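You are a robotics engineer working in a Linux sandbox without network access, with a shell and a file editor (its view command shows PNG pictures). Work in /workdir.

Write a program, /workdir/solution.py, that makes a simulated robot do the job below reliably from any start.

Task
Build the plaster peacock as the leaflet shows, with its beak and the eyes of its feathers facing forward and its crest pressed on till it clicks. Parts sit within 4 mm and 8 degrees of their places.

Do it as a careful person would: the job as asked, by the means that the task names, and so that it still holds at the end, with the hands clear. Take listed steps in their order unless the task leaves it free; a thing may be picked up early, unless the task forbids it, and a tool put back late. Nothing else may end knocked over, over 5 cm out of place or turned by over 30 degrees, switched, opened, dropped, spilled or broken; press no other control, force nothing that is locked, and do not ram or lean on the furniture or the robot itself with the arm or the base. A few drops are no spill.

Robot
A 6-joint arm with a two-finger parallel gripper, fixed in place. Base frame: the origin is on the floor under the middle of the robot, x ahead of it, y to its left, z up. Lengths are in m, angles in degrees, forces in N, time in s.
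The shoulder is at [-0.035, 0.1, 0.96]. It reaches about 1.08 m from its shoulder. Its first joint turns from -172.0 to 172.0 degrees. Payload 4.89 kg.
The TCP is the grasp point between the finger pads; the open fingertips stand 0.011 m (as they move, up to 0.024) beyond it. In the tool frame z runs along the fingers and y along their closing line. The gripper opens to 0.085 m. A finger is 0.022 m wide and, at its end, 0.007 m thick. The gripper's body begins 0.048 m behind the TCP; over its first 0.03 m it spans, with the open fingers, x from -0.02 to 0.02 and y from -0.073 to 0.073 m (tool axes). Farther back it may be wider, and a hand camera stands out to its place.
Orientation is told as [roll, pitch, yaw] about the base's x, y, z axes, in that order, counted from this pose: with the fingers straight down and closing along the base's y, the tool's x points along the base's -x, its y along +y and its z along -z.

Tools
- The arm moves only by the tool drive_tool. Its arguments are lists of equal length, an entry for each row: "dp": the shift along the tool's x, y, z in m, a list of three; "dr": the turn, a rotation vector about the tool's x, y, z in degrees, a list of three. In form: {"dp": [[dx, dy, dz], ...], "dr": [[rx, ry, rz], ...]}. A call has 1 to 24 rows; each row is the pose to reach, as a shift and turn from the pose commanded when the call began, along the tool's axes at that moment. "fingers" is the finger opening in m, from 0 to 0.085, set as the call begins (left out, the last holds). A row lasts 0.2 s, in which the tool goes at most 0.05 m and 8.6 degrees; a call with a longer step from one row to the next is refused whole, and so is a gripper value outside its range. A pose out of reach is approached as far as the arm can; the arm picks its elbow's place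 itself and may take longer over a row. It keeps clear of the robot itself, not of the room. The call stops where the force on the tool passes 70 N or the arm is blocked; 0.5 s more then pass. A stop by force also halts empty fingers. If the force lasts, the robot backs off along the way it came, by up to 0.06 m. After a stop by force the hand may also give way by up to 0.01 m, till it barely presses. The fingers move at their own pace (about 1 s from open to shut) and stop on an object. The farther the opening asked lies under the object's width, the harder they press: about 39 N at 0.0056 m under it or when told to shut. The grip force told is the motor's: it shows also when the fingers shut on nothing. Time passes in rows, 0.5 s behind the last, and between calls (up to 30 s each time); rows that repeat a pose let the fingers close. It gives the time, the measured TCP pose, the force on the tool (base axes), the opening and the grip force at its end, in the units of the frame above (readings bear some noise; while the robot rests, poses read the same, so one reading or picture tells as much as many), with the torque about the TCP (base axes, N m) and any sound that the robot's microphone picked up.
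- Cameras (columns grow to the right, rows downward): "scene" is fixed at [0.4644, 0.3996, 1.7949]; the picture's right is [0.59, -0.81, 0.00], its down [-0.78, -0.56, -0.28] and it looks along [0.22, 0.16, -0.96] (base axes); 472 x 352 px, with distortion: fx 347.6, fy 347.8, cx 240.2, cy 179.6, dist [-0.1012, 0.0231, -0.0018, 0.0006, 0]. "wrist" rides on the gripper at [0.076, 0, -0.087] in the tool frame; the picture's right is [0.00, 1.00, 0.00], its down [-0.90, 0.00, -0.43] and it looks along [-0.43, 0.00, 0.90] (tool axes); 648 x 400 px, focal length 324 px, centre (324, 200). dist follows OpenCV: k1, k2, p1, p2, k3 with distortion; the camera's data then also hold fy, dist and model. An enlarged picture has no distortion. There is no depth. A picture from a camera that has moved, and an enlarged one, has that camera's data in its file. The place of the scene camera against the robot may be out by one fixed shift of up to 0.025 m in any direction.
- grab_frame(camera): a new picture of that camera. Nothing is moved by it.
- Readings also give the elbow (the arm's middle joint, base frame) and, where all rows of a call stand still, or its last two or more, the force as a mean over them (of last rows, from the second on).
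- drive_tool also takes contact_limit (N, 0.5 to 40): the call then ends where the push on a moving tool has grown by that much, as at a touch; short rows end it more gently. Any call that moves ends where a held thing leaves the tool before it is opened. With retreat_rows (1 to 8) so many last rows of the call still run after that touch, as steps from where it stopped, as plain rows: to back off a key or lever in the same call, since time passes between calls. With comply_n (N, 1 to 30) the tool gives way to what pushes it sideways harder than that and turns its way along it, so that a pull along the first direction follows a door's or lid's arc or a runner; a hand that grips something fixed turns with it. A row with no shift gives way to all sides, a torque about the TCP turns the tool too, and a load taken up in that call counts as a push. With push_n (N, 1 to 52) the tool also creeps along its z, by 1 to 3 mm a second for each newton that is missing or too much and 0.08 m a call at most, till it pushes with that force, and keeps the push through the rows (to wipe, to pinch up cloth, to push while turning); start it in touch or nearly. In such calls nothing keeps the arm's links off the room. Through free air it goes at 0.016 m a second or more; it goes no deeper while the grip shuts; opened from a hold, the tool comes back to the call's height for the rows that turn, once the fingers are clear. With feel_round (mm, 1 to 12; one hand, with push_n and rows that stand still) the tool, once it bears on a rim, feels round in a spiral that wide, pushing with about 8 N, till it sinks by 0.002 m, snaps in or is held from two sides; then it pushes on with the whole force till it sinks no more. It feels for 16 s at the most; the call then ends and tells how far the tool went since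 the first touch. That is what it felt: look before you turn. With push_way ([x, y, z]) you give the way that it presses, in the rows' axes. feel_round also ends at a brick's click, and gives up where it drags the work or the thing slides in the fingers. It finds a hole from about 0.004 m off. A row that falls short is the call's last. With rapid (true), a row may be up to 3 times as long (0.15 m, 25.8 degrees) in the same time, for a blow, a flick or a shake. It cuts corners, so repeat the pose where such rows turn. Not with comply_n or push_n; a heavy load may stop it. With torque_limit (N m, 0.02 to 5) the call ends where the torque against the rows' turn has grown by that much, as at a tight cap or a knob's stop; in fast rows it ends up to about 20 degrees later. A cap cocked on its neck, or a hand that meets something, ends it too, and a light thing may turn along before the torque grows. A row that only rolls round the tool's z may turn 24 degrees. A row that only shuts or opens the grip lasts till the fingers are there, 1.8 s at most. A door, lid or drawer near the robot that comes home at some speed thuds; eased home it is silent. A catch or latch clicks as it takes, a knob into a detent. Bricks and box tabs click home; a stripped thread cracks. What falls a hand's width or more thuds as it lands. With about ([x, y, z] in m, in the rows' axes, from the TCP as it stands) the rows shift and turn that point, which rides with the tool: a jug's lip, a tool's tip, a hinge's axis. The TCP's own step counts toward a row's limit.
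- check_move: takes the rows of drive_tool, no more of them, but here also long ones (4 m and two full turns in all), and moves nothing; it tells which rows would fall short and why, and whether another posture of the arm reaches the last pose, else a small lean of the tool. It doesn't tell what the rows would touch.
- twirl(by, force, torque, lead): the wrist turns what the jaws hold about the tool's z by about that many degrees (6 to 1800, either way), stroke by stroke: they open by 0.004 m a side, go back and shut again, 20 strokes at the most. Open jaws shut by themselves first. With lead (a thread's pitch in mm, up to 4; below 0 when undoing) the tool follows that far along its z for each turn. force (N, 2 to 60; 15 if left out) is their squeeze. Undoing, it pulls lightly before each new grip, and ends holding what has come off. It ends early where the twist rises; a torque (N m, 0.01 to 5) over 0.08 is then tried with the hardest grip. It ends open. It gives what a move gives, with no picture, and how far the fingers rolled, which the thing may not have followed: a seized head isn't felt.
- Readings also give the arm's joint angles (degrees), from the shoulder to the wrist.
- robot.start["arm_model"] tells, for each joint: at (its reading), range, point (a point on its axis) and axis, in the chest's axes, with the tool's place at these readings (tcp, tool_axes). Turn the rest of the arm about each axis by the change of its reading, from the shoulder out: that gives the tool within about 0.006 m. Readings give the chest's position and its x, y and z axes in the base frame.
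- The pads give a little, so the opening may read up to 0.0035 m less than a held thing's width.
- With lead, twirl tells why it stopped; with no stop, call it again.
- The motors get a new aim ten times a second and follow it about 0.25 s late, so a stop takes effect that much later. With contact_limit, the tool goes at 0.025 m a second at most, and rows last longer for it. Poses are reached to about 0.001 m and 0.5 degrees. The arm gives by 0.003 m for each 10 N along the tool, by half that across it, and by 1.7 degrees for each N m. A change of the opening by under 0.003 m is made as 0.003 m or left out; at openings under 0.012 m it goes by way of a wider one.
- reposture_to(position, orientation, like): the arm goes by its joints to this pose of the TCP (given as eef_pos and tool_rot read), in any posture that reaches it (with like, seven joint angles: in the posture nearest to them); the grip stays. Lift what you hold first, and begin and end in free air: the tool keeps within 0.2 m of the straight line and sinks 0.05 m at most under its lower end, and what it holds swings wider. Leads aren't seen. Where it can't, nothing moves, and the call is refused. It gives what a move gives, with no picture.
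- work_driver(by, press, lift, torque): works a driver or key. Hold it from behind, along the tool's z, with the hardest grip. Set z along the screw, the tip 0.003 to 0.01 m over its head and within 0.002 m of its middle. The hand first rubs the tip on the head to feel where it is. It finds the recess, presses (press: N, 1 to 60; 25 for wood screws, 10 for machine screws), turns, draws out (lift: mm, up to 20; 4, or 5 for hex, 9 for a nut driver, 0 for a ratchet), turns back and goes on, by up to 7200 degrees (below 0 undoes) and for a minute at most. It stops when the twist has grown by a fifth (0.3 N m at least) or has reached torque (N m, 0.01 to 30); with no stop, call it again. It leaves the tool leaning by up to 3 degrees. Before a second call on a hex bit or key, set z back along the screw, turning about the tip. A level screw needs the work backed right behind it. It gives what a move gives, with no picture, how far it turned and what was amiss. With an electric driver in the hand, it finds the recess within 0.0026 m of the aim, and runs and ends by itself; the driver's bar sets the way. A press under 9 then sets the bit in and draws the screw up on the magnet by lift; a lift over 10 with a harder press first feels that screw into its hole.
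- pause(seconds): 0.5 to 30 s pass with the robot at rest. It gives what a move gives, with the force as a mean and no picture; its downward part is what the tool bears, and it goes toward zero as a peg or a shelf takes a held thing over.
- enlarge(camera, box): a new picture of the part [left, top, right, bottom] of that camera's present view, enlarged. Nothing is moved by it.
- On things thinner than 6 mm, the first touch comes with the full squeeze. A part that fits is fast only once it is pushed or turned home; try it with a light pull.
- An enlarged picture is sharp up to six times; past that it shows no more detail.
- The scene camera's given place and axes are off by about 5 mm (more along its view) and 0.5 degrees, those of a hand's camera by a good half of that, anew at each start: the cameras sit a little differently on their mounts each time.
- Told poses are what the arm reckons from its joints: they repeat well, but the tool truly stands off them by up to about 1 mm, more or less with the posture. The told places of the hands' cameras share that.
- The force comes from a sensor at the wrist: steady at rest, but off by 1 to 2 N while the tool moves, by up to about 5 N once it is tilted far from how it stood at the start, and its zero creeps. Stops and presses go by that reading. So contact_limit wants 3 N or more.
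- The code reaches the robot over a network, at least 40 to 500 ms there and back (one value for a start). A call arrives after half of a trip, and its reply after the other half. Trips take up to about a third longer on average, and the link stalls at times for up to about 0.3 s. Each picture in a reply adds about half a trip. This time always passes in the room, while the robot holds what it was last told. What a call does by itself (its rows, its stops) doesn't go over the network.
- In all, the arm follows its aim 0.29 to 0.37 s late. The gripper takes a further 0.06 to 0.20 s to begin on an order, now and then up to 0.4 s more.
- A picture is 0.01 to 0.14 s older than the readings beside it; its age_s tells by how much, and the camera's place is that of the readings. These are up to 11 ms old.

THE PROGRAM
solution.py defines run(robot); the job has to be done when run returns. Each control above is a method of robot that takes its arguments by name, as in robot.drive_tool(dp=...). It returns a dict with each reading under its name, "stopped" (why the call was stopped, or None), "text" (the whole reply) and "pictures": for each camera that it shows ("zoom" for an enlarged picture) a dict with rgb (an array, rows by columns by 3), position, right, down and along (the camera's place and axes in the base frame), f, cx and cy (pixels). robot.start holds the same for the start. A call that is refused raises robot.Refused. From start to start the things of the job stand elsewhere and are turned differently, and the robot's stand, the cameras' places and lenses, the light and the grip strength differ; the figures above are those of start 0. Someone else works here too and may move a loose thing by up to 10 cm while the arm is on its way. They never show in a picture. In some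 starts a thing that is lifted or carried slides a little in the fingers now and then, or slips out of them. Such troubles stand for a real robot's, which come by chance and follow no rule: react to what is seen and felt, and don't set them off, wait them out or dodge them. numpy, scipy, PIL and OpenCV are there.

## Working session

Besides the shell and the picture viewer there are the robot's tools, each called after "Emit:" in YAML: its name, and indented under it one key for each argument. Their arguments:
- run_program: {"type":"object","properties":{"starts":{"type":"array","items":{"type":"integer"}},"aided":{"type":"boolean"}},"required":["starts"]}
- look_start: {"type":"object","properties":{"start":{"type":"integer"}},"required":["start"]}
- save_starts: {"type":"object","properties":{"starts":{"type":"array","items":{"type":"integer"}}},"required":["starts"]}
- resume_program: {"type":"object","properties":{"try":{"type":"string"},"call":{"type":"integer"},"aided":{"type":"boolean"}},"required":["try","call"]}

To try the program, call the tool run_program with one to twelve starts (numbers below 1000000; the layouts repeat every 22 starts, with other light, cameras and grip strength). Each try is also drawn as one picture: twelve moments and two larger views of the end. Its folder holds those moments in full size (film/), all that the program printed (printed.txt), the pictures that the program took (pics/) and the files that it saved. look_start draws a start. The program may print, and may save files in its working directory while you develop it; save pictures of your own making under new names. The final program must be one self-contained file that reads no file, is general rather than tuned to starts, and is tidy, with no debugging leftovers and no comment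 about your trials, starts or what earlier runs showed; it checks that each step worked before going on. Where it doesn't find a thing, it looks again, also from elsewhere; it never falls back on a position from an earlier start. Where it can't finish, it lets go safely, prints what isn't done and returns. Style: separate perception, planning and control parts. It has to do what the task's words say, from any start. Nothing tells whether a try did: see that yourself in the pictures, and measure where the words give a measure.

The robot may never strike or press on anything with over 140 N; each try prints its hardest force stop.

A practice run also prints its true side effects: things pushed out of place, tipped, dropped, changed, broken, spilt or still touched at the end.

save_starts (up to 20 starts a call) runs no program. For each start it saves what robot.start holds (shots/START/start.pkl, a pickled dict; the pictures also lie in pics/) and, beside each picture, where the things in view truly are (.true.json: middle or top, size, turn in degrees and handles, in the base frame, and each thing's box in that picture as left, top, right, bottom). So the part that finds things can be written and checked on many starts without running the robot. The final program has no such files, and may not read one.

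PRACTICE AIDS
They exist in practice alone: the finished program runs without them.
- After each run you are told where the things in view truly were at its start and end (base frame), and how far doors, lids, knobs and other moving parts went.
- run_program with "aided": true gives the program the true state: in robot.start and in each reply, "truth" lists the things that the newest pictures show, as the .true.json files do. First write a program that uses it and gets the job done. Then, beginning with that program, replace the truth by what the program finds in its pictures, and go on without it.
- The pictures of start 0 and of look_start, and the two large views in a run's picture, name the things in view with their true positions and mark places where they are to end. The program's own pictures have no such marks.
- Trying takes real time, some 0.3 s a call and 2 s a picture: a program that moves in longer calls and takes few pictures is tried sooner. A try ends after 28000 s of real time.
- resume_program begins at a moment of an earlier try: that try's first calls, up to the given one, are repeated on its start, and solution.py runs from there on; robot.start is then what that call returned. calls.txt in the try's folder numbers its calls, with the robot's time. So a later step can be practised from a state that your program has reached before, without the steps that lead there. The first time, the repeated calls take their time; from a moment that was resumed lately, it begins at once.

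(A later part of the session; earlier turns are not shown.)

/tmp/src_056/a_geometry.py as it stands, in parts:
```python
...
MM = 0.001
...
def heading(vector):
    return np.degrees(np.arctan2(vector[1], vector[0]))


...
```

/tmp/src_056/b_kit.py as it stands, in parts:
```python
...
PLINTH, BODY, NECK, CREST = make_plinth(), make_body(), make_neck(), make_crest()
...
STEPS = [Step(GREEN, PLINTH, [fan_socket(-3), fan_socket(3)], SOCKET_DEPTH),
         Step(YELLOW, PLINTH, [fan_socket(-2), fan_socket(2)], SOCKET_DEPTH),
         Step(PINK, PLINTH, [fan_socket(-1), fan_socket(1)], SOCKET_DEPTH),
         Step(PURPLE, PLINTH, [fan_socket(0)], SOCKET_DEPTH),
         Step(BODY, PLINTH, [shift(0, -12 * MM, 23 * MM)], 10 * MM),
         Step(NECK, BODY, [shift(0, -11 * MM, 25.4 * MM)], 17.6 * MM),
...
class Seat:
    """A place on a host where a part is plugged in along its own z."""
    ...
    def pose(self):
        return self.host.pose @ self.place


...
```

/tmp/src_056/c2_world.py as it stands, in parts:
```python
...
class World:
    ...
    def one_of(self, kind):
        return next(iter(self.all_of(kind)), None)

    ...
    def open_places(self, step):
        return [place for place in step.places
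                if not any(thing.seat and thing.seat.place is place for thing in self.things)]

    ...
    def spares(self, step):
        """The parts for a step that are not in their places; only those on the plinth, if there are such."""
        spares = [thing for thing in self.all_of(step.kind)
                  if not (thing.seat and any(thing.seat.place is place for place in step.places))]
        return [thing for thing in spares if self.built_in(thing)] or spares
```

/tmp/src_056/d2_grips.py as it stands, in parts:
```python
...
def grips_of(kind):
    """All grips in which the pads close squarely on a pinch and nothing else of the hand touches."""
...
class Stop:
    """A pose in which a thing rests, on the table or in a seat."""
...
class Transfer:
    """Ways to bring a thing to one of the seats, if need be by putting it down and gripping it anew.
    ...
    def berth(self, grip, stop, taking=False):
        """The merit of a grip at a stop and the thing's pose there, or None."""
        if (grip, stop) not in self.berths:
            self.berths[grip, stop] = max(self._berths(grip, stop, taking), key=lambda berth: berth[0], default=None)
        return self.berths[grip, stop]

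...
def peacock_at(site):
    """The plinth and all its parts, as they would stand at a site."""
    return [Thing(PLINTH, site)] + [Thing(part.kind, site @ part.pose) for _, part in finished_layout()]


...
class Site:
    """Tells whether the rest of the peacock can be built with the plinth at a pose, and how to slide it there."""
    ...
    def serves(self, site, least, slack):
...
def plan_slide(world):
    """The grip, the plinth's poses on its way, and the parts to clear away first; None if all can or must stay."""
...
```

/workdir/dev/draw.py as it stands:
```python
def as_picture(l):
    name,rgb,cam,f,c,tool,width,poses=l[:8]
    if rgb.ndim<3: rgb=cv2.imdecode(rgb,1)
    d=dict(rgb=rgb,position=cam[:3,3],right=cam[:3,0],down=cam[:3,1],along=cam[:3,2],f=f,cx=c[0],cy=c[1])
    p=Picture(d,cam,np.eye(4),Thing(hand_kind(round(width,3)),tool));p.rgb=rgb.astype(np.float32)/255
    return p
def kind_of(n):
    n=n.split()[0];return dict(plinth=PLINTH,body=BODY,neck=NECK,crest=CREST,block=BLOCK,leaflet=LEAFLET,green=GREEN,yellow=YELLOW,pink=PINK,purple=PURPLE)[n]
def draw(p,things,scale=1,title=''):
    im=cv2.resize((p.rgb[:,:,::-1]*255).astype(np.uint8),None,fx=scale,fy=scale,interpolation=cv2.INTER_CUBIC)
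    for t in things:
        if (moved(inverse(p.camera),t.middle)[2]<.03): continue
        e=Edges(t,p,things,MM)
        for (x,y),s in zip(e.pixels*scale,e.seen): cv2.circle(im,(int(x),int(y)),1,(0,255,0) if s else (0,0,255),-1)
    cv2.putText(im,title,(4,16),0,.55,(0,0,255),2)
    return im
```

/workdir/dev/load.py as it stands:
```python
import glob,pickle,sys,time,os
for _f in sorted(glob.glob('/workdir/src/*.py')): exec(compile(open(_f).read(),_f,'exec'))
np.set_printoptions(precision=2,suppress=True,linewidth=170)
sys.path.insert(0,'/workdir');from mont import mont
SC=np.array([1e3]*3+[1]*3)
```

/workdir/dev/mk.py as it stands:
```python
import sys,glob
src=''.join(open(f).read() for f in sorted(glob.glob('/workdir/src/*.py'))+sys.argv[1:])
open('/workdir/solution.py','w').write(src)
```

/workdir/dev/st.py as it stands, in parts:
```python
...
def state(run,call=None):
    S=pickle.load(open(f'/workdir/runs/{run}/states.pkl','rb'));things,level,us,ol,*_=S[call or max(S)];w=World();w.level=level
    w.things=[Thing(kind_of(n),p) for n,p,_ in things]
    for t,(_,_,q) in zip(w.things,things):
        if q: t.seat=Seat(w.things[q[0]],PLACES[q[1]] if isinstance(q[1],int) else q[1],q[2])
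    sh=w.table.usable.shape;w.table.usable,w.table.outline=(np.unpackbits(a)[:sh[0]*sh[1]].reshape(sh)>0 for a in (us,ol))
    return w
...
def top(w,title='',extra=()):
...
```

```bash
cd /workdir && export OMP_NUM_THREADS=1; grep -v "nose\|fit_seated.*feather 0.9\|fit_seated.*feather 1.0" runs/058_start454/debug.txt | cut -c1-170 | head -48; python dev/res.py 058_start454; cat > dev/t46.py <<'EOF'
exec(open('/workdir/dev/st.py').read())
w=state('058_start454')
for t in w.things: print(t,t.middle*1e3,'%.0f'%heading(t.pose[:,0]),t.seat and t.seat.host)
step=STEPS[1];seats=[Seat(w.one_of(PLINTH),p,step.depth) for p in w.open_places(step)];kf=peacock_at(w.one_of(PLINTH).pose)
for t in w.spares(step):
    T=Transfer(w,t,seats,kf);here=Stop(t.pose,t.seat)
    print('take',[(round(g.cost,2)) for g in grips_of(t.kind) if T.berth(g,here,taking=True)][:20])
    print('goal',[(round(g.cost,2)) for g in grips_of(t.kind) if any(T.berth(g,s) for s in T.goals)][:20],len(T.goals))
print(Site(w).serves(w.one_of(PLINTH).pose,6*MM,0),plan_slide(w))
cv2.imwrite('m0.png',top(w,'454'))
EOF
python dev/t46.py
```

```text
   0 c0 STOCK
  21 c6     #[0, 1, 2] on_table leaflet 0.60/343 [-7.4 -0.5  0.4 -0.1  0.2  0. ] 
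  78 c34   missing [] blocks 2 corr [ 2.2  0.2 -4.   0.2  0.2 -0.2]
  97 c34 SLIDE [531.3 758.9 740.1   0.    0.  -42.2] [531.3 608.9 740.1   0.    0.  -52.2]
 111 c39     #[21] on_table plinth 0.98/133 [-0.   0.6  0.2 -0.1  0.   0.2]  TRUE [-0.2 -0.8 -0.4] tilt 0/0.1
 118 c43   close_on plinth cost 1.10 tool [ -0.   -6.   50.5  -0.    0.  -90. ] w 10.0/10.0 sq 22
 139 c51     #[23, 24] on_table plinth 0.94/413 [ 0.8  1.2 -0.3 -0.2 -0.1  0.3]  TRUE [-0.8 -0.8  0.1] tilt 0/0.2
 139 c51 TAKE green feather 2 [288.5 845.  810.2]
 145 c54     #[25] on_table block 0.95/98 [ 0.1  2.4  0.  -0.  -0.   0. ]  TRUE [ 1.9  0.9 -0.1] tilt 0/0.0
 146 c55     #[26] in_block green feather 0.98/62 [ 0.  -0.3  0.  -0.4  0.   0. ]  TRUE [ 2.   0.9 -0.1] tilt 0/0.4
 151 c59   close_on green feather cost 0.03 tool [   0.    -0.3   94.    15.7    0.  -179.3] w 8.0/8.7 sq 27
 156 c61     #[27] fit_held green feather 0.91/92 [ 0.8 -0.7  0.   0.1 -0.4  0.1]  TRUE [ 0.8  0.6 -3.9] tilt 1/0.8
 156 c61 PUT green feather 2
 171 c67     #[30] fit_held green feather 0.91/91 [ 0.  -0.2  0.  -0.1 -0.  -0.1]  TRUE [ 0.9  0.6 -3.2] tilt 60/59.9
 171 c67     #[28] on_table plinth 0.94/208 [-0.8 -0.9  0.1  0.2  0.  -0. ]  TRUE [-0.1  0.4 -0.2] tilt 0/0.2
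 175 c69     #[31] fit_held green feather 0.90/91 [ 0. -0.  0. -0. -0.  0.]  TRUE [ 1.2  0.7 -3.8] tilt 60/60.5
 175 c69     #[31] on_table plinth 1.00/96 [-0.1 -0.3 -0.1  0.1  0.1  0.2]  TRUE [-0.   0.6 -0. ] tilt 0/0.1
 202 c80     #[32, 33] on_table plinth 0.96/296 [ 0.7  1.1  0.1 -0.1 -0.2 -0.1]  TRUE [-0.5 -0.7 -0.3] tilt 0/0.2
 202 c80 TAKE green feather 1 [237.6 876.7 810.1]
 210 c84     #[34] on_table block 0.97/118 [ 1.7  1.9 -0.1 -0.   0.1  0.1]  TRUE [ 0.2 -1.  -0.1] tilt 0/0.1
 211 c85     #[35] in_block green feather 0.94/65 [ 0.   0.1  0.   0.3 -0.  -0.1]  TRUE [ 0.1 -0.3 -0.1] tilt 0/0.3
 216 c89   close_on green feather cost 0.13 tool [  2.1  -0.3 105.8  -0.   10.    0. ] w 8.0/8.7 sq 28
 221 c91     #[36] fit_held green feather 0.91/75 [-1.7  0.3  0.1 -0.1  0.9 -0.3]  TRUE [ 0.5 -0.2  0.1] tilt 0/0.7
 221 c91 PUT green feather 1
 229 c94     #[38] fit_held green feather 0.99/70 [ 0.1  0.1 -0.   0.2 -0.1  0. ]  TRUE [ 0.1 -0.   0.4] tilt 1/0.3
 229 c94     #[37] on_table block 0.97/154 [ 0.3 -1.1  0.1  0.  -0.   0.2]  TRUE [-0.1  0.1 -0.2] tilt 0/0.0
 232 c96     #[39] fit_held green feather 0.88/74 [ 0.  -0.1 -0.  -0.1 -0.   0.1]  TRUE [ 0.1 -0.2  0.2] tilt 1/0.3
 232 c96     #[39] on_table block 0.99/76 [ 0.1 -0.3  0.3  0.   0.1 -0. ]  TRUE [-0.2  0.4 -0.4] tilt 0/0.1
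 249 c102     SHORT line 8 [0.4 0.2 3.4 0.  0.  0. ] [ 66.4  52.9  50.  112.   91.1   5.4]
 255 c105   review green feather [-0.4  2.7  0.2 -0.7  0.4  1.6]  TRUE [ 1.1 -1.5 -0.6] tilt 3/0.9
 255 c105 TAKE green feather 1 [294.9 845.3 810.5]
 262 c108     #[41] on_table block 0.93/160 [ 0.5 -0.7 -0.1 -0.  -0.   0. ]  TRUE [-1.5  0.7 -0. ] tilt 0/0.0
 263 c109     #[42] in_block green feather 0.96/91 [-0.1 -3.   0.  -1.7 -0.  -1.2]  TRUE [ 0.4 -0.6 -0.2] tilt 3/2.4
 270 c113   close_on green feather cost 0.57 tool [  7.7  -0.3 103.2  -0.   40.    0. ] w 8.0/8.7 sq 29
 274 c115     #[43] fit_held green feather 0.99/85 [-1.1  0.8  0.2  0.5  0.6  0.3]  TRUE [ 0.7 -0.3  0. ] tilt 2/1.7
 274 c115 PUT green feather 1
 288 c120     #[45] fit_held green feather 0.96/85 [ 0.1  0.2  0.   0.1 -0.   0.1]  TRUE [ 0.7 -0.2  0. ] tilt 61/60.1
 288 c120     #[44] on_table plinth 0.96/107 [ 0.8  1.2  0.1 -0.1  0.1 -0.4]  TRUE [-1.4 -1.9 -0.2] tilt 0/0.1
 292 c122     #[46] fit_held green feather 0.98/85 [ 0.1 -0.1 -0.  -0.  -0.   0. ]  TRUE [ 0.  -0.   0.5] tilt 61/60.0
 292 c122     #[46] on_table plinth 0.97/94 [-0.4 -0.1  0.  -0.1  0.1  0.2]  TRUE [-1.1 -1.7 -0.2] tilt 0/0.1
 312 c128     SHORT line 8 [ 1.4  0.8  2.3  0.1  0.5 -0. ] [ 56.6  66.7  21.6  81.3 109.5 -69.6]
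 320 c133     #[47, 48] on_table plinth 0.96/289 [ 0.4 -0.8 -0.1 -0.2 -0.2 -0.3]  TRUE [-0.7 -0.3  0. ] tilt 0/0.3
 320 c133 TAKE yellow feather 2 [344.3 816.3 810.1]
 325 c136     #[49] on_table block 0.98/113 [-0.7 -0.5 -0.   0.  -0.  -0.3]  TRUE [ 0.5  0.7 -0.1] tilt 0/0.0
 326 c137     #[50] in_block yellow feather 1.00/52 [-0.   0.7  0.   0.2 -0.   0.8]  TRUE [ 0.6  0.1 -0.1] tilt 0/0.2
 331 c141   close_on yellow feather cost 0.00 tool [   0.    -0.3   94.    -0.     0.  -180. ] w 8.0/8.7 sq 28
 336 c143     #[51] fit_held yellow feather 0.91/80 [ 0.9 -0.7  0.   0.  -0.4  0.2]  TRUE [-0.5  0.8  1. ] tilt 0/0.8
 336 c143 PUT yellow feather 2
[34, 51, 80, 105, 133, 163, 187, 212, 237, 262, 286, 311]
plinth [535.72 609.63 787.98] -52 None
leaflet [751.02 940.33 870.58] -57 None
yellow feather [608.71 583.57 848.16] -54 plinth
green feather [515.41 704.21 820.31] -50 plinth
green feather [621.86 566.39 821.19] -54 plinth
block [263.4  858.84 755.07] -30 None
block [761.47 572.04 755.45] -48 None
pink feather [185.   903.09 810.01] -30 block
pink feather [741.25 594.33 810.38] -48 block
yellow feather [781.06 549.44 810.48] -48 block
body [390.03 696.12 761.97] 79 None
neck [723.48 479.28 784.37] -110 None
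purple feather [820.87 504.55 810.58] -48 block
crest [652.72 684.2  749.64] 180 None
take []
goal [0.12, 0.22, 0.27, 0.37, 0.47, 0.57, 1.17] 1
True None
```

```bash
cd /workdir && grep -B4 -A3 "TROUBLE" runs/058_start452/debug.txt | cut -c1-170; grep -n "purple" runs/058_start455/debug.txt | grep "fit_seated\|close_on" | cut -c1-170; grep -h "recognise crest\|on_table crest" runs/058_start452/debug.txt | cut -c1-150
```

```text
  14 c6     #[0, 1, 2] on_table leaflet 0.66/378 [ 7.8 -4.5  0.3 -0.1 -0.   0.7] 
  85 c34   missing [] blocks 2 corr [ 0.8 -3.2 -3.6  0.  -0.1 -0. ]
 105 c34 SLIDE [543.9 685.6 740.6   0.    0.   11.8] [543.9 655.6 740.6   0.    0.  -38.2]
 121 c38     #[21] on_table plinth 0.13/212 [-0.2  0.2 -0.2 -0.1  0.1  2.6]  TRUE [66.7 -2.5 -0.3] tilt 0/0.1
 121 c38 TROUBLE the plinth is not where it was
 121 c38 STOCK
 132 c43     #[22, 23] on_table plinth 0.94/410 [67.7 -0.   0.3  0.  -0.1 -3. ]  TRUE [-0.9  0.8 -0.8] tilt 0/0.1
 169 c59     #[24, 34, 36] on_table block 0.89/220 [-0.4 -0.1  0.   0.   0.1  0.3] 
130: 717 c301   close_on purple feather cost 0.13 tool [  2.1  -0.3 105.8  15.7  -0.  179.3] w 8.1/8.7 sq 21
147: 812 c325     #[114, 115] fit_seated purple feather 0.07/381 [-0.4 -1.5 -4.6 -4.4  3.4  8. ]  TRUE [-0.5 -6.2 24.2] tilt 21/5.6
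149: 820 c329     #[117] fit_seated purple feather 1.00/48 [ 15.7  -2.7  23.6  -3.6 -20.1   0.1]  TRUE [ 0.2  0.6 -0.2] tilt 21/20.3
150: 827 c333   close_on purple feather cost 0.13 tool [ -2.1  -0.3 105.8  -0.  -10.   -0. ] w 8.1/8.7 sq 23
162: 889 c354     #[122, 123] fit_seated purple feather 0.47/395 [-0.4 -1.9  1.3 -2.8  0.2  0.5]  TRUE [-0.2  1.4 -0.8] tilt 3/3.2
164: 900 c360     #[125] fit_seated purple feather 1.00/49 [ 0.5  1.2  1.1  2.5 -0.2  0.1]  TRUE [ 0.2 -0.4 -0.6] tilt 3/2.9
165: 905 c364   close_on purple feather cost 0.13 tool [  2.1  -0.3 105.8  15.7  -0.  179.3] w 8.1/8.7 sq 23
178: 945 c383     #[130, 131] fit_seated purple feather 0.98/391 [-0.3 -1.2  0.8 -2.6  0.2 -1. ]  TRUE [-0.3  0.2 -0.7] tilt 2/2.9
237:1185 c483     #[157, 158] fit_seated purple feather 0.99/392 [-0.2 -1.6  1.1 -2.6  0.  -1. ]  TRUE [-0.5  0.4 -0.7] tilt 2/2.9
 452 c166   #65 recognise crest 0.60 at [405.3 793.2 748.6] yaw 66 up 0.13
 457 c170   #68 recognise crest 0.80 at [425.6 777.4 748.7] yaw -115 up 0.13
1063 c373     #[133] on_table crest 0.93/143 [-0.1 -1.4  0.  -0.   0.   0. ]  TRUE [ 0.1 -0.3 -1.1] tilt 0/0.0
```

```bash
cd /workdir && cat dev/t46.py && cat dev/st.py && wc -l src/*.py
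```

```text
exec(open('/workdir/dev/st.py').read())
w=state('058_start454')
for t in w.things: print(t,t.middle*1e3,'%.0f'%heading(t.pose[:,0]),t.seat and t.seat.host)
step=STEPS[1];seats=[Seat(w.one_of(PLINTH),p,step.depth) for p in w.open_places(step)];kf=peacock_at(w.one_of(PLINTH).pose)
for t in w.spares(step):
    T=Transfer(w,t,seats,kf);here=Stop(t.pose,t.seat)
    print('take',[(round(g.cost,2)) for g in grips_of(t.kind) if T.berth(g,here,taking=True)][:20])
    print('goal',[(round(g.cost,2)) for g in grips_of(t.kind) if any(T.berth(g,s) for s in T.goals)][:20],len(T.goals))
print(Site(w).serves(w.one_of(PLINTH).pose,6*MM,0),plan_slide(w))
cv2.imwrite('m0.png',top(w,'454'))
exec(open('/workdir/dev/load.py').read());exec(open('/workdir/dev/draw.py').read())
PLACES=[p for st in STEPS for p in st.places]
def state(run,call=None):
    S=pickle.load(open(f'/workdir/runs/{run}/states.pkl','rb'));things,level,us,ol,*_=S[call or max(S)];w=World();w.level=level
    w.things=[Thing(kind_of(n),p) for n,p,_ in things]
    for t,(_,_,q) in zip(w.things,things):
        if q: t.seat=Seat(w.things[q[0]],PLACES[q[1]] if isinstance(q[1],int) else q[1],q[2])
    sh=w.table.usable.shape;w.table.usable,w.table.outline=(np.unpackbits(a)[:sh[0]*sh[1]].reshape(sh)>0 for a in (us,ol))
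    return w
COL=dict(green=(0,160,0),yellow=(0,200,230),pink=(160,80,255),purple=(160,0,110),blue=(255,60,0),teal=(150,150,0),white=(230,230,230),gold=(0,140,200),wood=(120,170,210),side=(90,130,170),dark=(0,0,0),stud=(0,140,200))
def top(w,title='',extra=()):
    px=lambda p:np.c_[(1.1-p[:,1])*450,(1.05-p[:,0])*450].astype(np.int32)
    im=np.full((450,540,3),60,np.uint8);P=w.table.places()[w.table.usable]
    for x,y in px(P): cv2.circle(im,(int(x),int(y)),1,(70,100,140),-1)
    ps=[(moved(t.pose,p.points),p.paint) for t in [*w.things,*extra] for p in t.kind.pieces]
    for pts,paint in sorted(ps,key=lambda a:a[0][:,2].max()): cv2.fillConvexPoly(im,cv2.convexHull(px(pts)),COL[paint])
    c=px(SHOULDER[None])[0];[cv2.circle(im,tuple(map(int,c)),int(r*450),(255,255,255),1) for r in(.02,.9)]
    cv2.putText(im,title,(4,16),0,.55,(0,0,255),2);return im
   181 src/a_geometry.py
   236 src/b_kit.py
   261 src/c1_fit.py
    88 src/c2_world.py
   388 src/c3_find.py
   280 src/d1_motion.py
   479 src/d2_grips.py
    90 src/e_control.py
    70 src/f_rig.py
   210 src/g_scout.py
   207 src/h_hands.py
   139 src/i_job.py
  2629 total
```

```bash
cd /workdir && cat src/d2_grips.py
```

```text
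# ============================================================================
# Planning: grips, and how to bring a part to its seat
# ============================================================================

STAND_OFF = 55 * MM
HOVER, AIM = 25 * MM, 7 * MM


class Grip:
    """The tool's pose in a thing's frame, the thing's width between the pads, and where they touch it (tool frame)."""

    def __init__(self, kind, tool, width, touch, cost):
        self.kind, self.tool, self.width, self.touch, self.cost = kind, tool, width, touch, cost
        self.opening, self.plan = min(width + 22 * MM, WIDEST), self

    def with_tool(self, tool):
        """The same grip as it has turned out in the hand."""
        grip = Grip(self.kind, tool, self.width, self.touch, self.cost)
        grip.plan = self.plan
        return grip

    @property
    def slid(self):
        """How far the pads are from where they were planned, along the thing."""
        return abs((self.tool @ self.touch)[2, 3] - (self.plan.tool @ self.touch)[2, 3])

    def shows_peg(self):
        """Whether the camera has a good view of the thing's peg, if it has one."""
        camera = (self.tool @ CAMERA)[:3, 3]
        to_peg = unit(camera * (1, 1, 0)) * 3.5 * MM + UP * 2 * MM - camera
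        depth = min(piece.ray_depths(camera, unit(to_peg)[None])[0] for piece in self.kind.pieces)
        in_view = unit(to_peg) @ (self.tool @ CAMERA)[:3, 2] > 0.92
        return not self.kind.pegged or (in_view and depth > np.linalg.norm(to_peg) - 12 * MM)

    def can_aim(self, room, pose, depth, margin=4 * MM):
        """Whether the camera can watch the thing's peg, if it has one, enter a seat."""
        eye = (pose @ shift(z=depth + AIM) @ self.tool @ CAMERA)[:3, 3]
        rim = unit((self.tool @ CAMERA)[:3, 3] * (1, 1, 0)) * 4 * MM + UP * (depth + AIM / 2)
        return not self.kind.pegged or (self.shows_peg and not room.hides(moved(pose, rim), eye, margin))

    def poses(self, pose, way_out):
        """Tool poses at a thing: gripping it, backed off from it, and drawing it out."""
        tool = pose @ self.tool
        return [tool, rigid(position=way_out) @ tool, tool @ shift(z=-STAND_OFF),
                rigid(position=way_out / 2) @ tool, tool @ shift(z=-STAND_OFF / 2)]

    def clearances(self, room, poses):
        yield room.round_hand(poses[0], self.width)
        for tool in poses:
            yield room.round_hand(tool, self.opening)


@functools.lru_cache(maxsize=None)
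def grips_of(kind):
    """All grips in which the pads close squarely on a pinch and nothing else of the hand touches."""
    grips = []
    for pinch, side in itertools.product(kind.pinches, (1, -1)):
        line = side * np.array(pinch.line, float)
        down = unit(line * line[2] - UP)
        base = rigid(np.c_[np.cross(line, down), line, down], np.array(pinch.middle) * MM)
        for angle, (rank, (x, z)) in itertools.product(range(-180, 180, 10), enumerate(pinch.spots)):
            tool = base @ turn("y", angle) @ shift(-x * MM, 0, -z * MM)
            local = moved(inverse(tool), kind.skin)
            between_pads = local[(abs(local[:, 0]) < 11 * MM) & (abs(local[:, 2] - 4 * MM) < 19 * MM), 1]
            width, offset = np.ptp(between_pads), (between_pads.max() + between_pads.min()) / 2
            cost = pinch.cost + 0.1 * rank + 0.6 * min(abs(angle) / 45, 2) ** 2
            grip = Grip(kind, tool @ shift(y=offset), width, shift(x * MM, 0, z * MM), cost)
            local = local - (0, offset, 0)
            passing = np.vstack([local + UP * back for back in (0, 0.02, 0.04)])
            if (abs(offset) < 2 * MM and width < WIDEST - 10 * MM
                    and box_distances(local, hand_boxes(round(width, 3))[:, 2:]).min() > 1.5 * MM
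                    and box_distances(passing, hand_boxes(round(grip.opening, 3))).min() > 4 * MM):
                grips.append(grip)
    return sorted(grips, key=lambda grip: grip.cost)


class Stop:
    """A pose in which a thing rests, on the table or in a seat."""

    def __init__(self, pose, seat=None, cost=0.0):
        self.pose, self.seat, self.cost = pose, seat, cost
        self.way_out = pose[:3, 2] * (seat.depth + HOVER) if seat else UP * 1.5 * HOVER


def berth_merit(room, grip, pose, way_out, least, slack=0.0):
    """How well the arm can grip a thing at a pose and draw it out; None if it keeps less than `least` off things."""
    downward = -pose[2, :3] @ grip.tool[:3, 2]
    if downward < 0.4 or room.over_table(pose @ grip.tool, grip.width) < least:
        return None
    poses = grip.poses(pose, way_out)
    postures = list(itertools.takewhile(lambda joints: joints is not None, (joints_for(p, slack) for p in poses)))
    if len(postures) < len(poses) or np.ptp(postures, axis=0).max() > 60:
        return None
    free = AMPLE
    for clearance in itertools.chain(grip.clearances(room, poses), map(room.round_arm, poses[:3], postures)):
        free = min(free, clearance)
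        if free < least:
            return None
    return min(free / (12 * MM), 1) + min(np.min(postures, axis=0)[2], 36) / 40 + downward


def can_lift(room, thing):
    """Whether nothing hangs over a loose thing."""
    heights = [] if thing.seat else np.arange(1.5 * HOVER, 0.13, 15 * MM)
    return all(room.round_thing(thing.kind, shift(z=height) @ thing.pose) > 4 * MM for height in heights)


Pick = namedtuple("Pick", "detours merit grip pose")
Slide = namedtuple("Slide", "grip poses blockers")


class Transfer:
    """Ways to bring a thing to one of the seats, if need be by putting it down and gripping it anew.

    Without seats the goal is any rest that keeps away from the things in `keep_free`.
    """

    def __init__(self, world, thing, seats=(), keep_free=()):
        self.world, self.thing, self.keep_free = world, thing, list(keep_free)
        self.fallen = lean(thing.pose[:3, 2]) > 45
        self.room, self.berths = Room(world.without(thing), world.level), {}
        self.later_room = Room(world.without(thing) + self.keep_free, world.level)
        self.goals = self.uncovered(seats) if seats else self.rests

    def uncovered(self, seats):
        """Stops at those of the seats that no loose part lies across."""
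        loose = [other for other in self.world.without(self.thing) if other.kind in PARTS and not other.seat]
        room = Room(loose, self.world.level)
        return [Stop(seat.pose, seat) for seat in seats if all(
            room.round_thing(self.thing.kind, seat.pose @ shift(z=height)) > 3 * MM
            for height in np.linspace(0, seat.depth + HOVER, 6))]

    def berth(self, grip, stop, taking=False):
        """The merit of a grip at a stop and the thing's pose there, or None."""
        if (grip, stop) not in self.berths:
            self.berths[grip, stop] = max(self._berths(grip, stop, taking), key=lambda berth: berth[0], default=None)
        return self.berths[grip, stop]

    def _berths(self, grip, stop, taking):
        """The grip that the hand has, and one on a fallen thing, may come nearer to other things than the rest."""
        least, slack = (4 * MM, 0) if grip is grip.plan else (2 * MM, 3)
        if not stop.seat and not (self.world.stands(self.thing) if taking else lean(stop.pose[:3, 2]) < 5):
            least = MM
        if stop.seat and not taking and (stop.seat.host.kind is PLINTH and grip.cost > 1.9
                                         or not grip.plan.can_aim(self.room, stop.pose, stop.seat.depth, least)):
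            return
        room = self.room if taking or stop.seat else self.later_room
        for pose in grip.kind.spun(stop.pose):
            merit = berth_merit(room, grip, pose, stop.way_out, least, slack)
            if merit is not None:
                yield merit - stop.cost, pose

    def rests(self):
        """Where the thing can be put down for a while: upright, or else lying if it is not upright now."""
        kind, world = self.thing.kind, self.world
        upright, *lying = kind.rests
        poses = [(turn("z", yaw) @ rest, 1) for rest in lying for yaw in range(0, 360, 30) if self.fallen]
        if kind.name == "feather":
            stops = self.uncovered(seat for seat in block_seats(world.things) if world.vacant(seat.pose, self.thing))
            for stop, hemmed_in in itertools.product(stops, set(self.keep_free) & set(world.things)):
                stop.cost += 15 * max(0.2 - math.dist(stop.pose[:2, 3], hemmed_in.middle[:2]), 0)
        else:
            stops = []
            poses += [(turn("z", yaw) @ upright, 0) for yaw in range(0, 30 if kind.turned else 360, 30)]
        spots = free_spots(world, self.thing, self.keep_free) if poses else []
        return stops + [Stop(shift(x, y, world.level) @ pose, cost=cost + more) for x, y, cost in spots
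                        for pose, more in poses]

    def stages(self):
        """The goals, then the rests that are one grip away from these, and so on."""
        stops = self.goals
        for _ in range(4 if self.fallen else 2):
            yield stops
            onward = (grip for grip in grips_of(self.thing.kind) if any(self.berth(grip, stop) for stop in stops))
            onward = list(itertools.islice(onward, 12 if stops is self.goals and not self.fallen else None))
            stops = [rest for rest in self.rests if any(self.berth(grip, rest) for grip in onward)]
        yield stops

    def best(self, offers):
        """From (merit, grip) pairs the best that leads on: how many rests it needs, its merit, grip and stop."""
        for detours, stops in enumerate(self.stages()):
            options = []
            for merit, grip in sorted(offers, key=lambda offer: -offer[0]):
                berths = [(berth, stop) for stop in stops if (berth := self.berth(grip, stop))]
                if berths:
                    (there, pose), stop = max(berths, key=lambda pair: pair[0][0])
                    options.append((detours, merit + there, grip, Stop(pose, stop.seat)))
                if len(options) == 8:
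                    break
            if options:
                return max(options, key=lambda option: option[1])
        return None

    def pick(self, avoid=()):
        """The best way from where the thing lies: rests needed, merit, grip, and the thing's pose for that grip."""
        here = Stop(self.thing.pose, self.thing.seat)
        offers = [(berth[0] - grip.cost - sum(grip is bad for bad in avoid), grip) for grip in grips_of(self.thing.kind)
                  if (berth := self.berth(grip, here, taking=True))]
        best = self.best(offers) if offers and can_lift(self.room, self.thing) else None
        return best and Pick(*best[:3], self.berth(best[2], here, taking=True)[1])

    def drop(self, grip):
        """The stop to bring the thing to in the grip that it has; any rest where none leads on."""
        best = self.best([(0, grip)]) or Transfer(self.world, self.thing, (), self.keep_free).best([(0, grip)])
        return best and best[3]


def fingertips_on(room, spot, way_out, opening, least):
    """The tool's pose with the shut fingertips on a spot, as upright as can be; None if there is no room for it."""
    for tilt in (0, 10, 20):
        options = []
        for spin, side in itertools.product(range(0, 360, 15), (1, -1)):
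            tool = turn("z", spin) @ turn("y", 180 + side * tilt) @ shift(z=-fingertip(0))
            grip = Grip(None, tool, 0.0, np.eye(4), 0.0)
            grip.opening = opening
            merit = berth_merit(room, grip, spot, way_out, least)
            options += [] if merit is None else [(merit, spot @ tool)]
        if options:
            return max(options, key=lambda option: option[0])[1]
    return None


def plan_press(world, crest):
    """The tool's pose with the shut fingertips on top of the crest."""
    room, top = Room(world.without(crest), world.level), crest.pose @ shift(z=CREST.corners[-1, 2])
    tool = fingertips_on(room, top, UP * HOVER, 22 * MM, 4 * MM)
    if tool is None:
        raise NoWay("there is no way to press the crest")
    return tool


def plan_drag(world, thing):
    """The tool's pose with the shut fingertips on a loose thing, and the shift that draws it farthest into the open."""
    room, open_table = Room(world.without(thing), world.level), world.table.room(world.without(thing))
    skin, options = moved(thing.pose, thing.kind.skin), []
    least = min(room.round_thing(thing.kind, thing.pose), 4 * MM) - MM
    for yaw, length in itertools.product(range(0, 360, 15), (0.04, 0.07)):
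        way = moved(turn("z", yaw), (length, 0, 0))
        passed = [rigid(position=way * share) @ thing.pose for share in np.linspace(0.2, 1, 5)]
        if all(room.round_thing(thing.kind, pose) > least for pose in passed):
            reach = math.dist((thing.middle + way)[:2], SHOULDER[:2])
            free = np.minimum(world.table.look_up(open_table, skin + way), 0.06)
            options.append((free.min() + free.mean() - length / 5 - max(abs(reach - 0.66) - 0.14, 0), way))
    for (_, way), lead in itertools.product(sorted(options, key=lambda option: -option[0])[:6], (0, 6 * MM)):
        top = skin[np.linalg.norm((skin - thing.middle - unit(way) * lead)[:, :2], axis=1) < 9 * MM, 2].max()
        tool = fingertips_on(room, shift(*(thing.middle + unit(way) * lead)[:2], top), way, 0.0, 2 * MM)
        if tool is not None:
            return tool, way
    raise NoWay(f"there is no way to get at the {thing}")


def blockers_of(world, thing, seats, keep_free):
    """The loose parts without any one of which the thing could be brought to one of the seats."""
    blockers = []
    for other in world.without(thing):
        if other.kind in PARTS and not world.built_in(other):
            emptier = copy.copy(world)
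            emptier.things = world.without(other)
            blockers += [other] if Transfer(emptier, thing, seats, keep_free).pick() else []
    return blockers


def stranded_parts(world):
    """The small parts that can be taken up now, but not once the steps before theirs are done."""
    site, built, stranded = world.one_of(PLINTH).pose, [], []
    for step, part in finished_layout():
        thing = next(iter(world.spares(step)), None)
        if thing and thing.kind.name != "feather" and not thing.seat:
            gone = {other.kind for other in built}
            room = Room([other for other in world.without(thing) if other.kind not in gone] + built, world.level)
            if not any(berth_merit(room, grip, pose, UP * HOVER, 7 * MM, -3) is not None
                       for grip in grips_of(thing.kind) for pose in thing.kind.spun(thing.pose)):
                stranded += [thing] if Transfer(world, thing, (), peacock_at(site)).pick() else []
        built.append(Thing(part.kind, site @ part.pose))
    return stranded


def layings(world, thing, grip, keep_free, tilts):
    """Poses on free parts of the table for a held thing, turned about the vertical and tilted about the pads."""
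    room, spots = Room([], world.level), free_spots(world, thing, keep_free)
    for tilt, (x, y, _), yaw in itertools.product(tilts, spots, (0, 45, -45, 90, -90, 135, -135, 180)):
        pose = thing.pose @ grip.tool @ turn("y", tilt) @ inverse(grip.tool)
        pose = standing(x, y, 0, yaw) @ rigid(position=-moved(pose, thing.kind.centre)) @ pose
        pose = thing.kind.laid(pose, world.level)
        if room.over_table(pose @ grip.tool, grip.width) > -5 * MM and joints_for(pose @ grip.tool) is not None:
            yield pose


def free_spots(world, thing, keep_free, count=3):
    """Roomy places on the table within easy reach: x, y and a cost."""
    room = world.table.room(world.without(thing) + keep_free)
    places = world.table.places().reshape(-1, 2)
    reach = np.linalg.norm(places - SHOULDER[:2], axis=1)
    costs = (12 * np.maximum(0.11 - room.ravel(), 0) + 8 * np.maximum(abs(reach - 0.66) - 0.14, 0)
             + 0.5 * np.linalg.norm(places - thing.middle[:2], axis=1))
    costs[room.ravel() < thing.kind.radius + 10 * MM] = np.inf
    spots = []
    while len(spots) < count and np.isfinite(costs.min()):
        spots.append((*places[costs.argmin()], costs.min()))
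        costs[np.linalg.norm(places - spots[-1][:2], axis=1) < 0.12] = np.inf
    return spots


# ============================================================================
# Planning: where the plinth has to stand for the arm to reach all its seats
# ============================================================================

def finished_layout():
    """All parts with their poses on the plinth, in the order of the steps."""
    poses, layout = {PLINTH: np.eye(4)}, []
    for step in STEPS:
        for place in step.places:
            poses[step.kind] = poses[step.host] @ place
            layout.append((step, Thing(step.kind, poses[step.kind])))
    return layout


def peacock_at(site):
    """The plinth and all its parts, as they would stand at a site."""
    return [Thing(PLINTH, site)] + [Thing(part.kind, site @ part.pose) for _, part in finished_layout()]


@functools.lru_cache(maxsize=None)
def seat_grips(index):
    """Good grips for a part of the finished layout that keep the hand off the earlier parts, with the part's pose."""
    layout = finished_layout()
    step, part = layout[index]
    earlier = [other for at, (its, other) in enumerate(layout) if at < index or (at > index and its is step)]
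    room, found = Room(earlier + [Thing(PLINTH, np.eye(4))], 0.0), []
    for grip, pose in itertools.product(grips_of(step.kind), step.kind.spun(part.pose)[::2]):
        poses = grip.poses(pose, pose[:3, 2] * (step.depth + HOVER))
        if grip.cost < 0.5 and grip.can_aim(room, pose, step.depth) and poses[0][2, 2] < -0.4 and all(
                clearance > 5 * MM for clearance in grip.clearances(room, poses)):
            found.append((grip, pose))
    return found[:24]


class Site:
    """Tells whether the rest of the peacock can be built with the plinth at a pose, and how to slide it there."""

    STRIDE, SWING, SPAN = 15 * MM, 10, 16

    def __init__(self, world, ignored=()):
        self.world, self.plinth = world, world.one_of(PLINTH)
        self.loose = [thing for thing in world.without(self.plinth, *ignored) if not world.built_in(thing)]
        self.tasks = []
        for index, (step, _) in enumerate(finished_layout()):
            if world.open_places(step):
                gone = {part.kind for _, part in finished_layout()[:index + 1]}
                gone -= {step.kind} if len(world.open_places(step)) > 1 else set()
                around = [thing for thing in self.loose if thing.kind not in gone]
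                self.tasks.append((index, step, Room(around, world.level)))
        self.fallen = {}
        for thing in self.loose:
            if thing.kind in PARTS and not thing.seat and not world.stands(thing):
                room = Room([other for other in self.loose if other is not thing], world.level)
                options = itertools.product(grips_of(thing.kind), thing.kind.spun(thing.pose))
                self.fallen[thing] = [(grip, pose) for grip, pose in options
                                      if berth_merit(room, grip, pose, UP * HOVER, 2 * MM) is not None]

    def frees(self, site, least):
        """Whether the plinth, with what is on it, leaves the hand room to take up what has fallen."""
        for thing, options in self.fallen.items():
            room = Room([Thing(part.kind, site @ inverse(self.plinth.pose) @ part.pose)
                         for part in [self.plinth] + self.world.riders(self.plinth)], self.world.level - AMPLE)
            if options and not (can_lift(room, thing) and any(
                    berth_merit(room, grip, pose, UP * HOVER, least) is not None
                    for grip, pose in options[::len(options) // 40 + 1])):
                return False
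        return True

    def serves(self, site, least, slack):
        for task in list(self.tasks):
            index, step, room = task
            options = [(grip, site @ pose) for grip, pose in seat_grips(index)]
            pose = options[0][1]
            way_out = pose[:3, 2] * (step.depth + HOVER)
            if (all(berth_merit(room, grip, at, way_out, least, slack) is None for grip, at in options) or
                    min(room.round_thing(step.kind, at) for at in (pose, rigid(position=way_out) @ pose)) < least):
                self.tasks.sort(key=lambda other: other is not task)
                return False
        return self.frees(site, least)

    def slide(self, least, slack, longest):
        """The grip and the plinth's poses on the shortest slide to a place that serves, or None."""
        table, start = self.world.table, self.plinth.pose
        if self.serves(start, least, slack):
            return None, [start]
        room, rim = table.room(self.loose), PLINTH.pieces[2].points
        rim = rim[rim[:, 2] == 0]

        def pose_of(state):
            return standing(*(start[:3, 3] + (state[0] * self.STRIDE, state[1] * self.STRIDE, 0)),
                            heading(start[:, 0]) + state[2] * self.SWING)

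        def clearance(state):
            return table.look_up(room, moved(pose_of(state), rim)).min()

        shifts, swings = np.arange(-self.SPAN, self.SPAN + 1), np.arange(-18, 19)
        offsets = np.stack(np.meshgrid(shifts, shifts, indexing="ij"), -1)[:, :, None] * self.STRIDE
        free = np.stack([table.look_up(room, moved(pose_of((0, 0, swing)), rim)[:, :2] + offsets).min(-1)
                         for swing in swings], -1)
        open_cells = free > np.clip(clearance((0, 0, 0)) - MM, 0, 9 * MM)
        open_cells.flat[free.size // 2] = True
        states = np.stack(np.meshgrid(shifts, shifts, swings, indexing="ij"), -1).reshape(-1, 3)
        lengths, parents = shortest_ways(open_cells, 1 + 60 * np.maximum(AMPLE - free, 0), len(states) // 2)
        around, built = Room(self.loose, self.world.level), self.world.riders(self.plinth)
        riders = [(thing.kind, inverse(start) @ thing.pose) for thing in built]
        grips = [grip for grip in grips_of(PLINTH)
                 if berth_merit(Room(built, self.world.level), grip, start, UP * MM, 4 * MM, 30) is not None]
        for node in np.argsort(lengths):
            if lengths[node] * self.STRIDE > longest or not grips:
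                return None
            if node == len(states) // 2 or states[node, :2].sum() % 2 or free.flat[node] < 9 * MM:
                continue
            if self.serves(pose_of(states[node]), least, slack):
                way = traced_back(parents, node)
                poses = [pose_of(state) for state in straightened(
                    states[way], lambda state: clearance(state) >= min(free.flat[way].min(), 15 * MM) - 0.5 * MM)]
                if all(around.round_thing(kind, pose @ place) > 8 * MM for pose in poses for kind, place in riders):
                    grip = next((grip for grip in grips if can_slide(around, grip, poses)), None)
                    if grip:
                        return grip, poses
        return None


def shortest_ways(open_cells, weights, source):
    """Dijkstra's lengths and parents over the open cells of a grid."""
    numbers = np.arange(open_cells.size).reshape(open_cells.shape)
    padded = np.pad(np.where(open_cells, numbers, -1), 1, constant_values=-1)
    links = []
    for step in itertools.product((-1, 0, 1), repeat=3):
        others = np.roll(padded, step, (0, 1, 2))[1:-1, 1:-1, 1:-1]
        linked = open_cells & (others >= 0) & any(step)
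        links.append((weights[linked] * np.linalg.norm(step), others[linked], numbers[linked]))
    costs, sources, targets = map(np.concatenate, zip(*links))
    return dijkstra(coo_matrix((costs, (sources, targets)), (numbers.size,) * 2).tocsr(),
                    indices=source, return_predecessors=True)


def straightened(way, allowed):
    """States half a cell apart along a way through a grid, with its corners cut where that is allowed."""
    states, at = [way[0]], 0
    while at < len(way) - 1:
        for to in range(len(way) - 1, at, -1):
            line = np.linspace(way[at], way[to], 2 * abs(way[to] - way[at]).max() + 1)[1:]
            if to == at + 1 or all(map(allowed, line)):
                break
        states.extend(line)
        at = to
    return states


def can_slide(room, grip, poses):
    tools = [pose @ grip.tool for pose in poses]
    if any(berth_merit(room, grip, pose, UP * 5 * MM, 6 * MM) is None for pose in (poses[0], poses[-1])):
        return False
    postures = [joints_for(tool) for tool in tools]
    return (all(joints is not None for joints in postures) and abs(np.diff(postures, axis=0)).max() < 30
            and all(room.round_robot(joints, grip.width) > 5 * MM for joints in postures)
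            and Room([], room.level).round_hand(tools[0], grip.opening) > 5 * MM)


def plan_slide(world):
    """The grip, the plinth's poses on its way, and the parts to clear away first; None if all can or must stay."""
    if Site(world).serves(world.one_of(PLINTH).pose, 6 * MM, 0):
        return None
    small = [thing for thing in world.things if thing.kind in (BODY, NECK, CREST) and not thing.seat]
    for least, slack, longest in ((11 * MM, -6, 0.3), (8 * MM, -2, 0.7)):
        for count in range(len(small) + 1):
            for ignored in itertools.combinations(small, count):
                slide = Site(world, ignored).slide(least, slack, longest)
                if slide:
                    return Slide(*slide, list(ignored))
    return None
```

```bash
cd /workdir && cat src/i_job.py && export OMP_NUM_THREADS=1 && time python dev/t46.py
```

```text
# ============================================================================
# The job: the leaflet's steps
# ============================================================================

@contextlib.contextmanager
def reported():
    try:
        yield
    except Trouble as trouble:
        print(f"Trouble: {trouble}.")


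class Job:
    """Does what the state of the build calls for next; after any trouble it looks at everything anew."""

    MOST_ACTIONS, MOST_TROUBLES = 90, 14

    def __init__(self, robot):
        self.scene, self.rig = robot.start["pictures"]["scene"], Rig(robot)
        self.world, self.scout = self.rig.world, Scout(self.rig)
        self.hands = Hands(self.rig, self.scout)
        self.site_ready, self.clearing, self.fumbles = False, None, 0

    def build(self):
        """Tells whether the peacock stands finished and has been looked over."""
        troubles, informed = 0, False
        for _ in range(self.MOST_ACTIONS):
            try:
                if not informed:
                    self.take_stock()
                    informed = True
                if self.world.open_steps():
                    self.advance(self.world.open_steps()[0])
                    continue
                if not self.rig.arm.clicked:
                    self.hands.press(self.world.one_of(CREST))
                self.scout.inspect(self.world.riders(self.world.one_of(PLINTH)))
                if not self.world.open_steps():
                    return True
                informed = not self.scout.missing()
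            except Trouble as trouble:
                print(f"Trouble: {trouble}.")
                troubles, self.fumbles = troubles + 1, self.fumbles + bool(self.rig.held)
                informed = bool(self.rig.held) and (isinstance(trouble, Unclear) or self.fumbles > 2)
                if troubles > self.MOST_TROUBLES:
                    break
        return False

    def take_stock(self):
        plinth = self.world.one_of(PLINTH)
        if plinth:
            self.scout.locate_plinth()
            if self.world.riders(plinth):
                self.scout.inspect(self.world.riders(plinth))
        else:
            self.scout.first_look(self.scene)
        self.scout.survey()
        self.site_ready = False

    def advance(self, step):
        """Does one thing toward a step."""
        world, held = self.world, self.rig.held
        seats = [Seat(world.one_of(step.host), place, step.depth) for place in world.open_places(step)]
        keep_free = peacock_at(world.one_of(PLINTH).pose)
        if not held:
            self.clearing, self.fumbles = None, 0
            if self.site_ready:
                self.fetch(step, seats, keep_free)
            else:
                self.prepare_site()
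        elif self.fumbles > 2:
            self.hands.lay_down(keep_free)
        elif self.clearing or self.fumbles == 2 or held.kind is not step.kind:
            self.hands.put((), self.clearing or keep_free)
        else:
            self.hands.put([seat for seat in seats if world.vacant(seat.pose)], keep_free)

    def prepare_site(self):
        """Slides the plinth to where the arm reaches all its seats, after clearing away what is in the way."""
        slide = plan_slide(self.world)
        stranded = not slide and stranded_parts(self.world)
        if stranded:
            self.clear_away(stranded, peacock_at(self.world.one_of(PLINTH).pose))
        elif not slide:
            self.site_ready = True
        elif slide.blockers:
            self.clear_away(slide.blockers, [Thing(PLINTH, pose) for pose in slide.poses] + peacock_at(slide.poses[-1]))
        else:
            self.hands.slide_plinth(slide.grip, slide.poses)

    def clear_away(self, blockers, keep_free):
        movable = [thing for thing in blockers if Transfer(self.world, thing, (), keep_free).pick()]
        self.hands.take((movable or blockers)[0], (), keep_free)
        self.clearing = keep_free

    def fetch(self, step, seats, keep_free):
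        """Takes up the best part for a step, or else something that keeps the hand from it."""
        world, spares = self.world, self.world.spares(step)
        if not spares:
            raise Trouble(f"no {Thing(step.kind, None)} is to be seen")
        for thing in spares:
            if world.riders(thing):
                return self.clear_away(world.riders(thing)[-1:], keep_free)
        choices = []
        for thing in spares:
            vacant = [seat for seat in seats if world.vacant(seat.pose, thing)]
            pick = Transfer(world, thing, vacant, keep_free).pick(self.hands.failed_grips)
            choices += [((not thing.seat, -pick.detours, pick.merit), thing, vacant)] if pick else []
        if choices:
            _, thing, vacant = max(choices, key=lambda choice: choice[0])
            return self.hands.take(thing, vacant, keep_free)
        blockers = blockers_of(world, spares[0], seats, keep_free)
        if blockers:
            return self.clear_away(blockers, keep_free + spares)
        if not spares[0].seat and not Transfer(world, spares[0], (), keep_free).pick():
            self.hands.drag(spares[0])
        elif not spares[0].seat and not world.stands(spares[0]):
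            self.hands.take(spares[0], (), keep_free)
            self.hands.lay_down(keep_free, tilts=(55, -55, 0))
        raise NoWay(f"there is no way to bring the {spares[0]} to its place as it lies")

    def withdraw(self):
        """Puts down what is still held and takes the hand up and away."""
        for way in (functools.partial(self.hands.put, ()), self.hands.lay_down, self.hands.lay_down):
            with reported():
                if self.rig.held:
                    way([])
        with reported():
            next(self.rig.views(overviews(self.scout.azimuth, self.world.level)), None)


def run(robot):
    job = Job(robot)
    done = job.build()
    job.withdraw()
    left = [str(Thing(step.kind, None)) for step in job.world.open_steps()]
    print("The peacock is built." if done else f"Not done: {', '.join(left) or 'the last check'}.")
plinth [535.72 609.63 787.98] -52 None
leaflet [751.02 940.33 870.58] -57 None
yellow feather [608.71 583.57 848.16] -54 plinth
green feather [515.41 704.21 820.31] -50 plinth
green feather [621.86 566.39 821.19] -54 plinth
block [263.4  858.84 755.07] -30 None
block [761.47 572.04 755.45] -48 None
pink feather [185.   903.09 810.01] -30 block
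pink feather [741.25 594.33 810.38] -48 block
yellow feather [781.06 549.44 810.48] -48 block
body [390.03 696.12 761.97] 79 None
neck [723.48 479.28 784.37] -110 None
purple feather [820.87 504.55 810.58] -48 block
crest [652.72 684.2  749.64] 180 None
take []
goal [0.12, 0.22, 0.27, 0.37, 0.47, 0.57, 1.17] 1
True None
real	0m9.142s
user	0m8.522s
sys	0m0.539s
```

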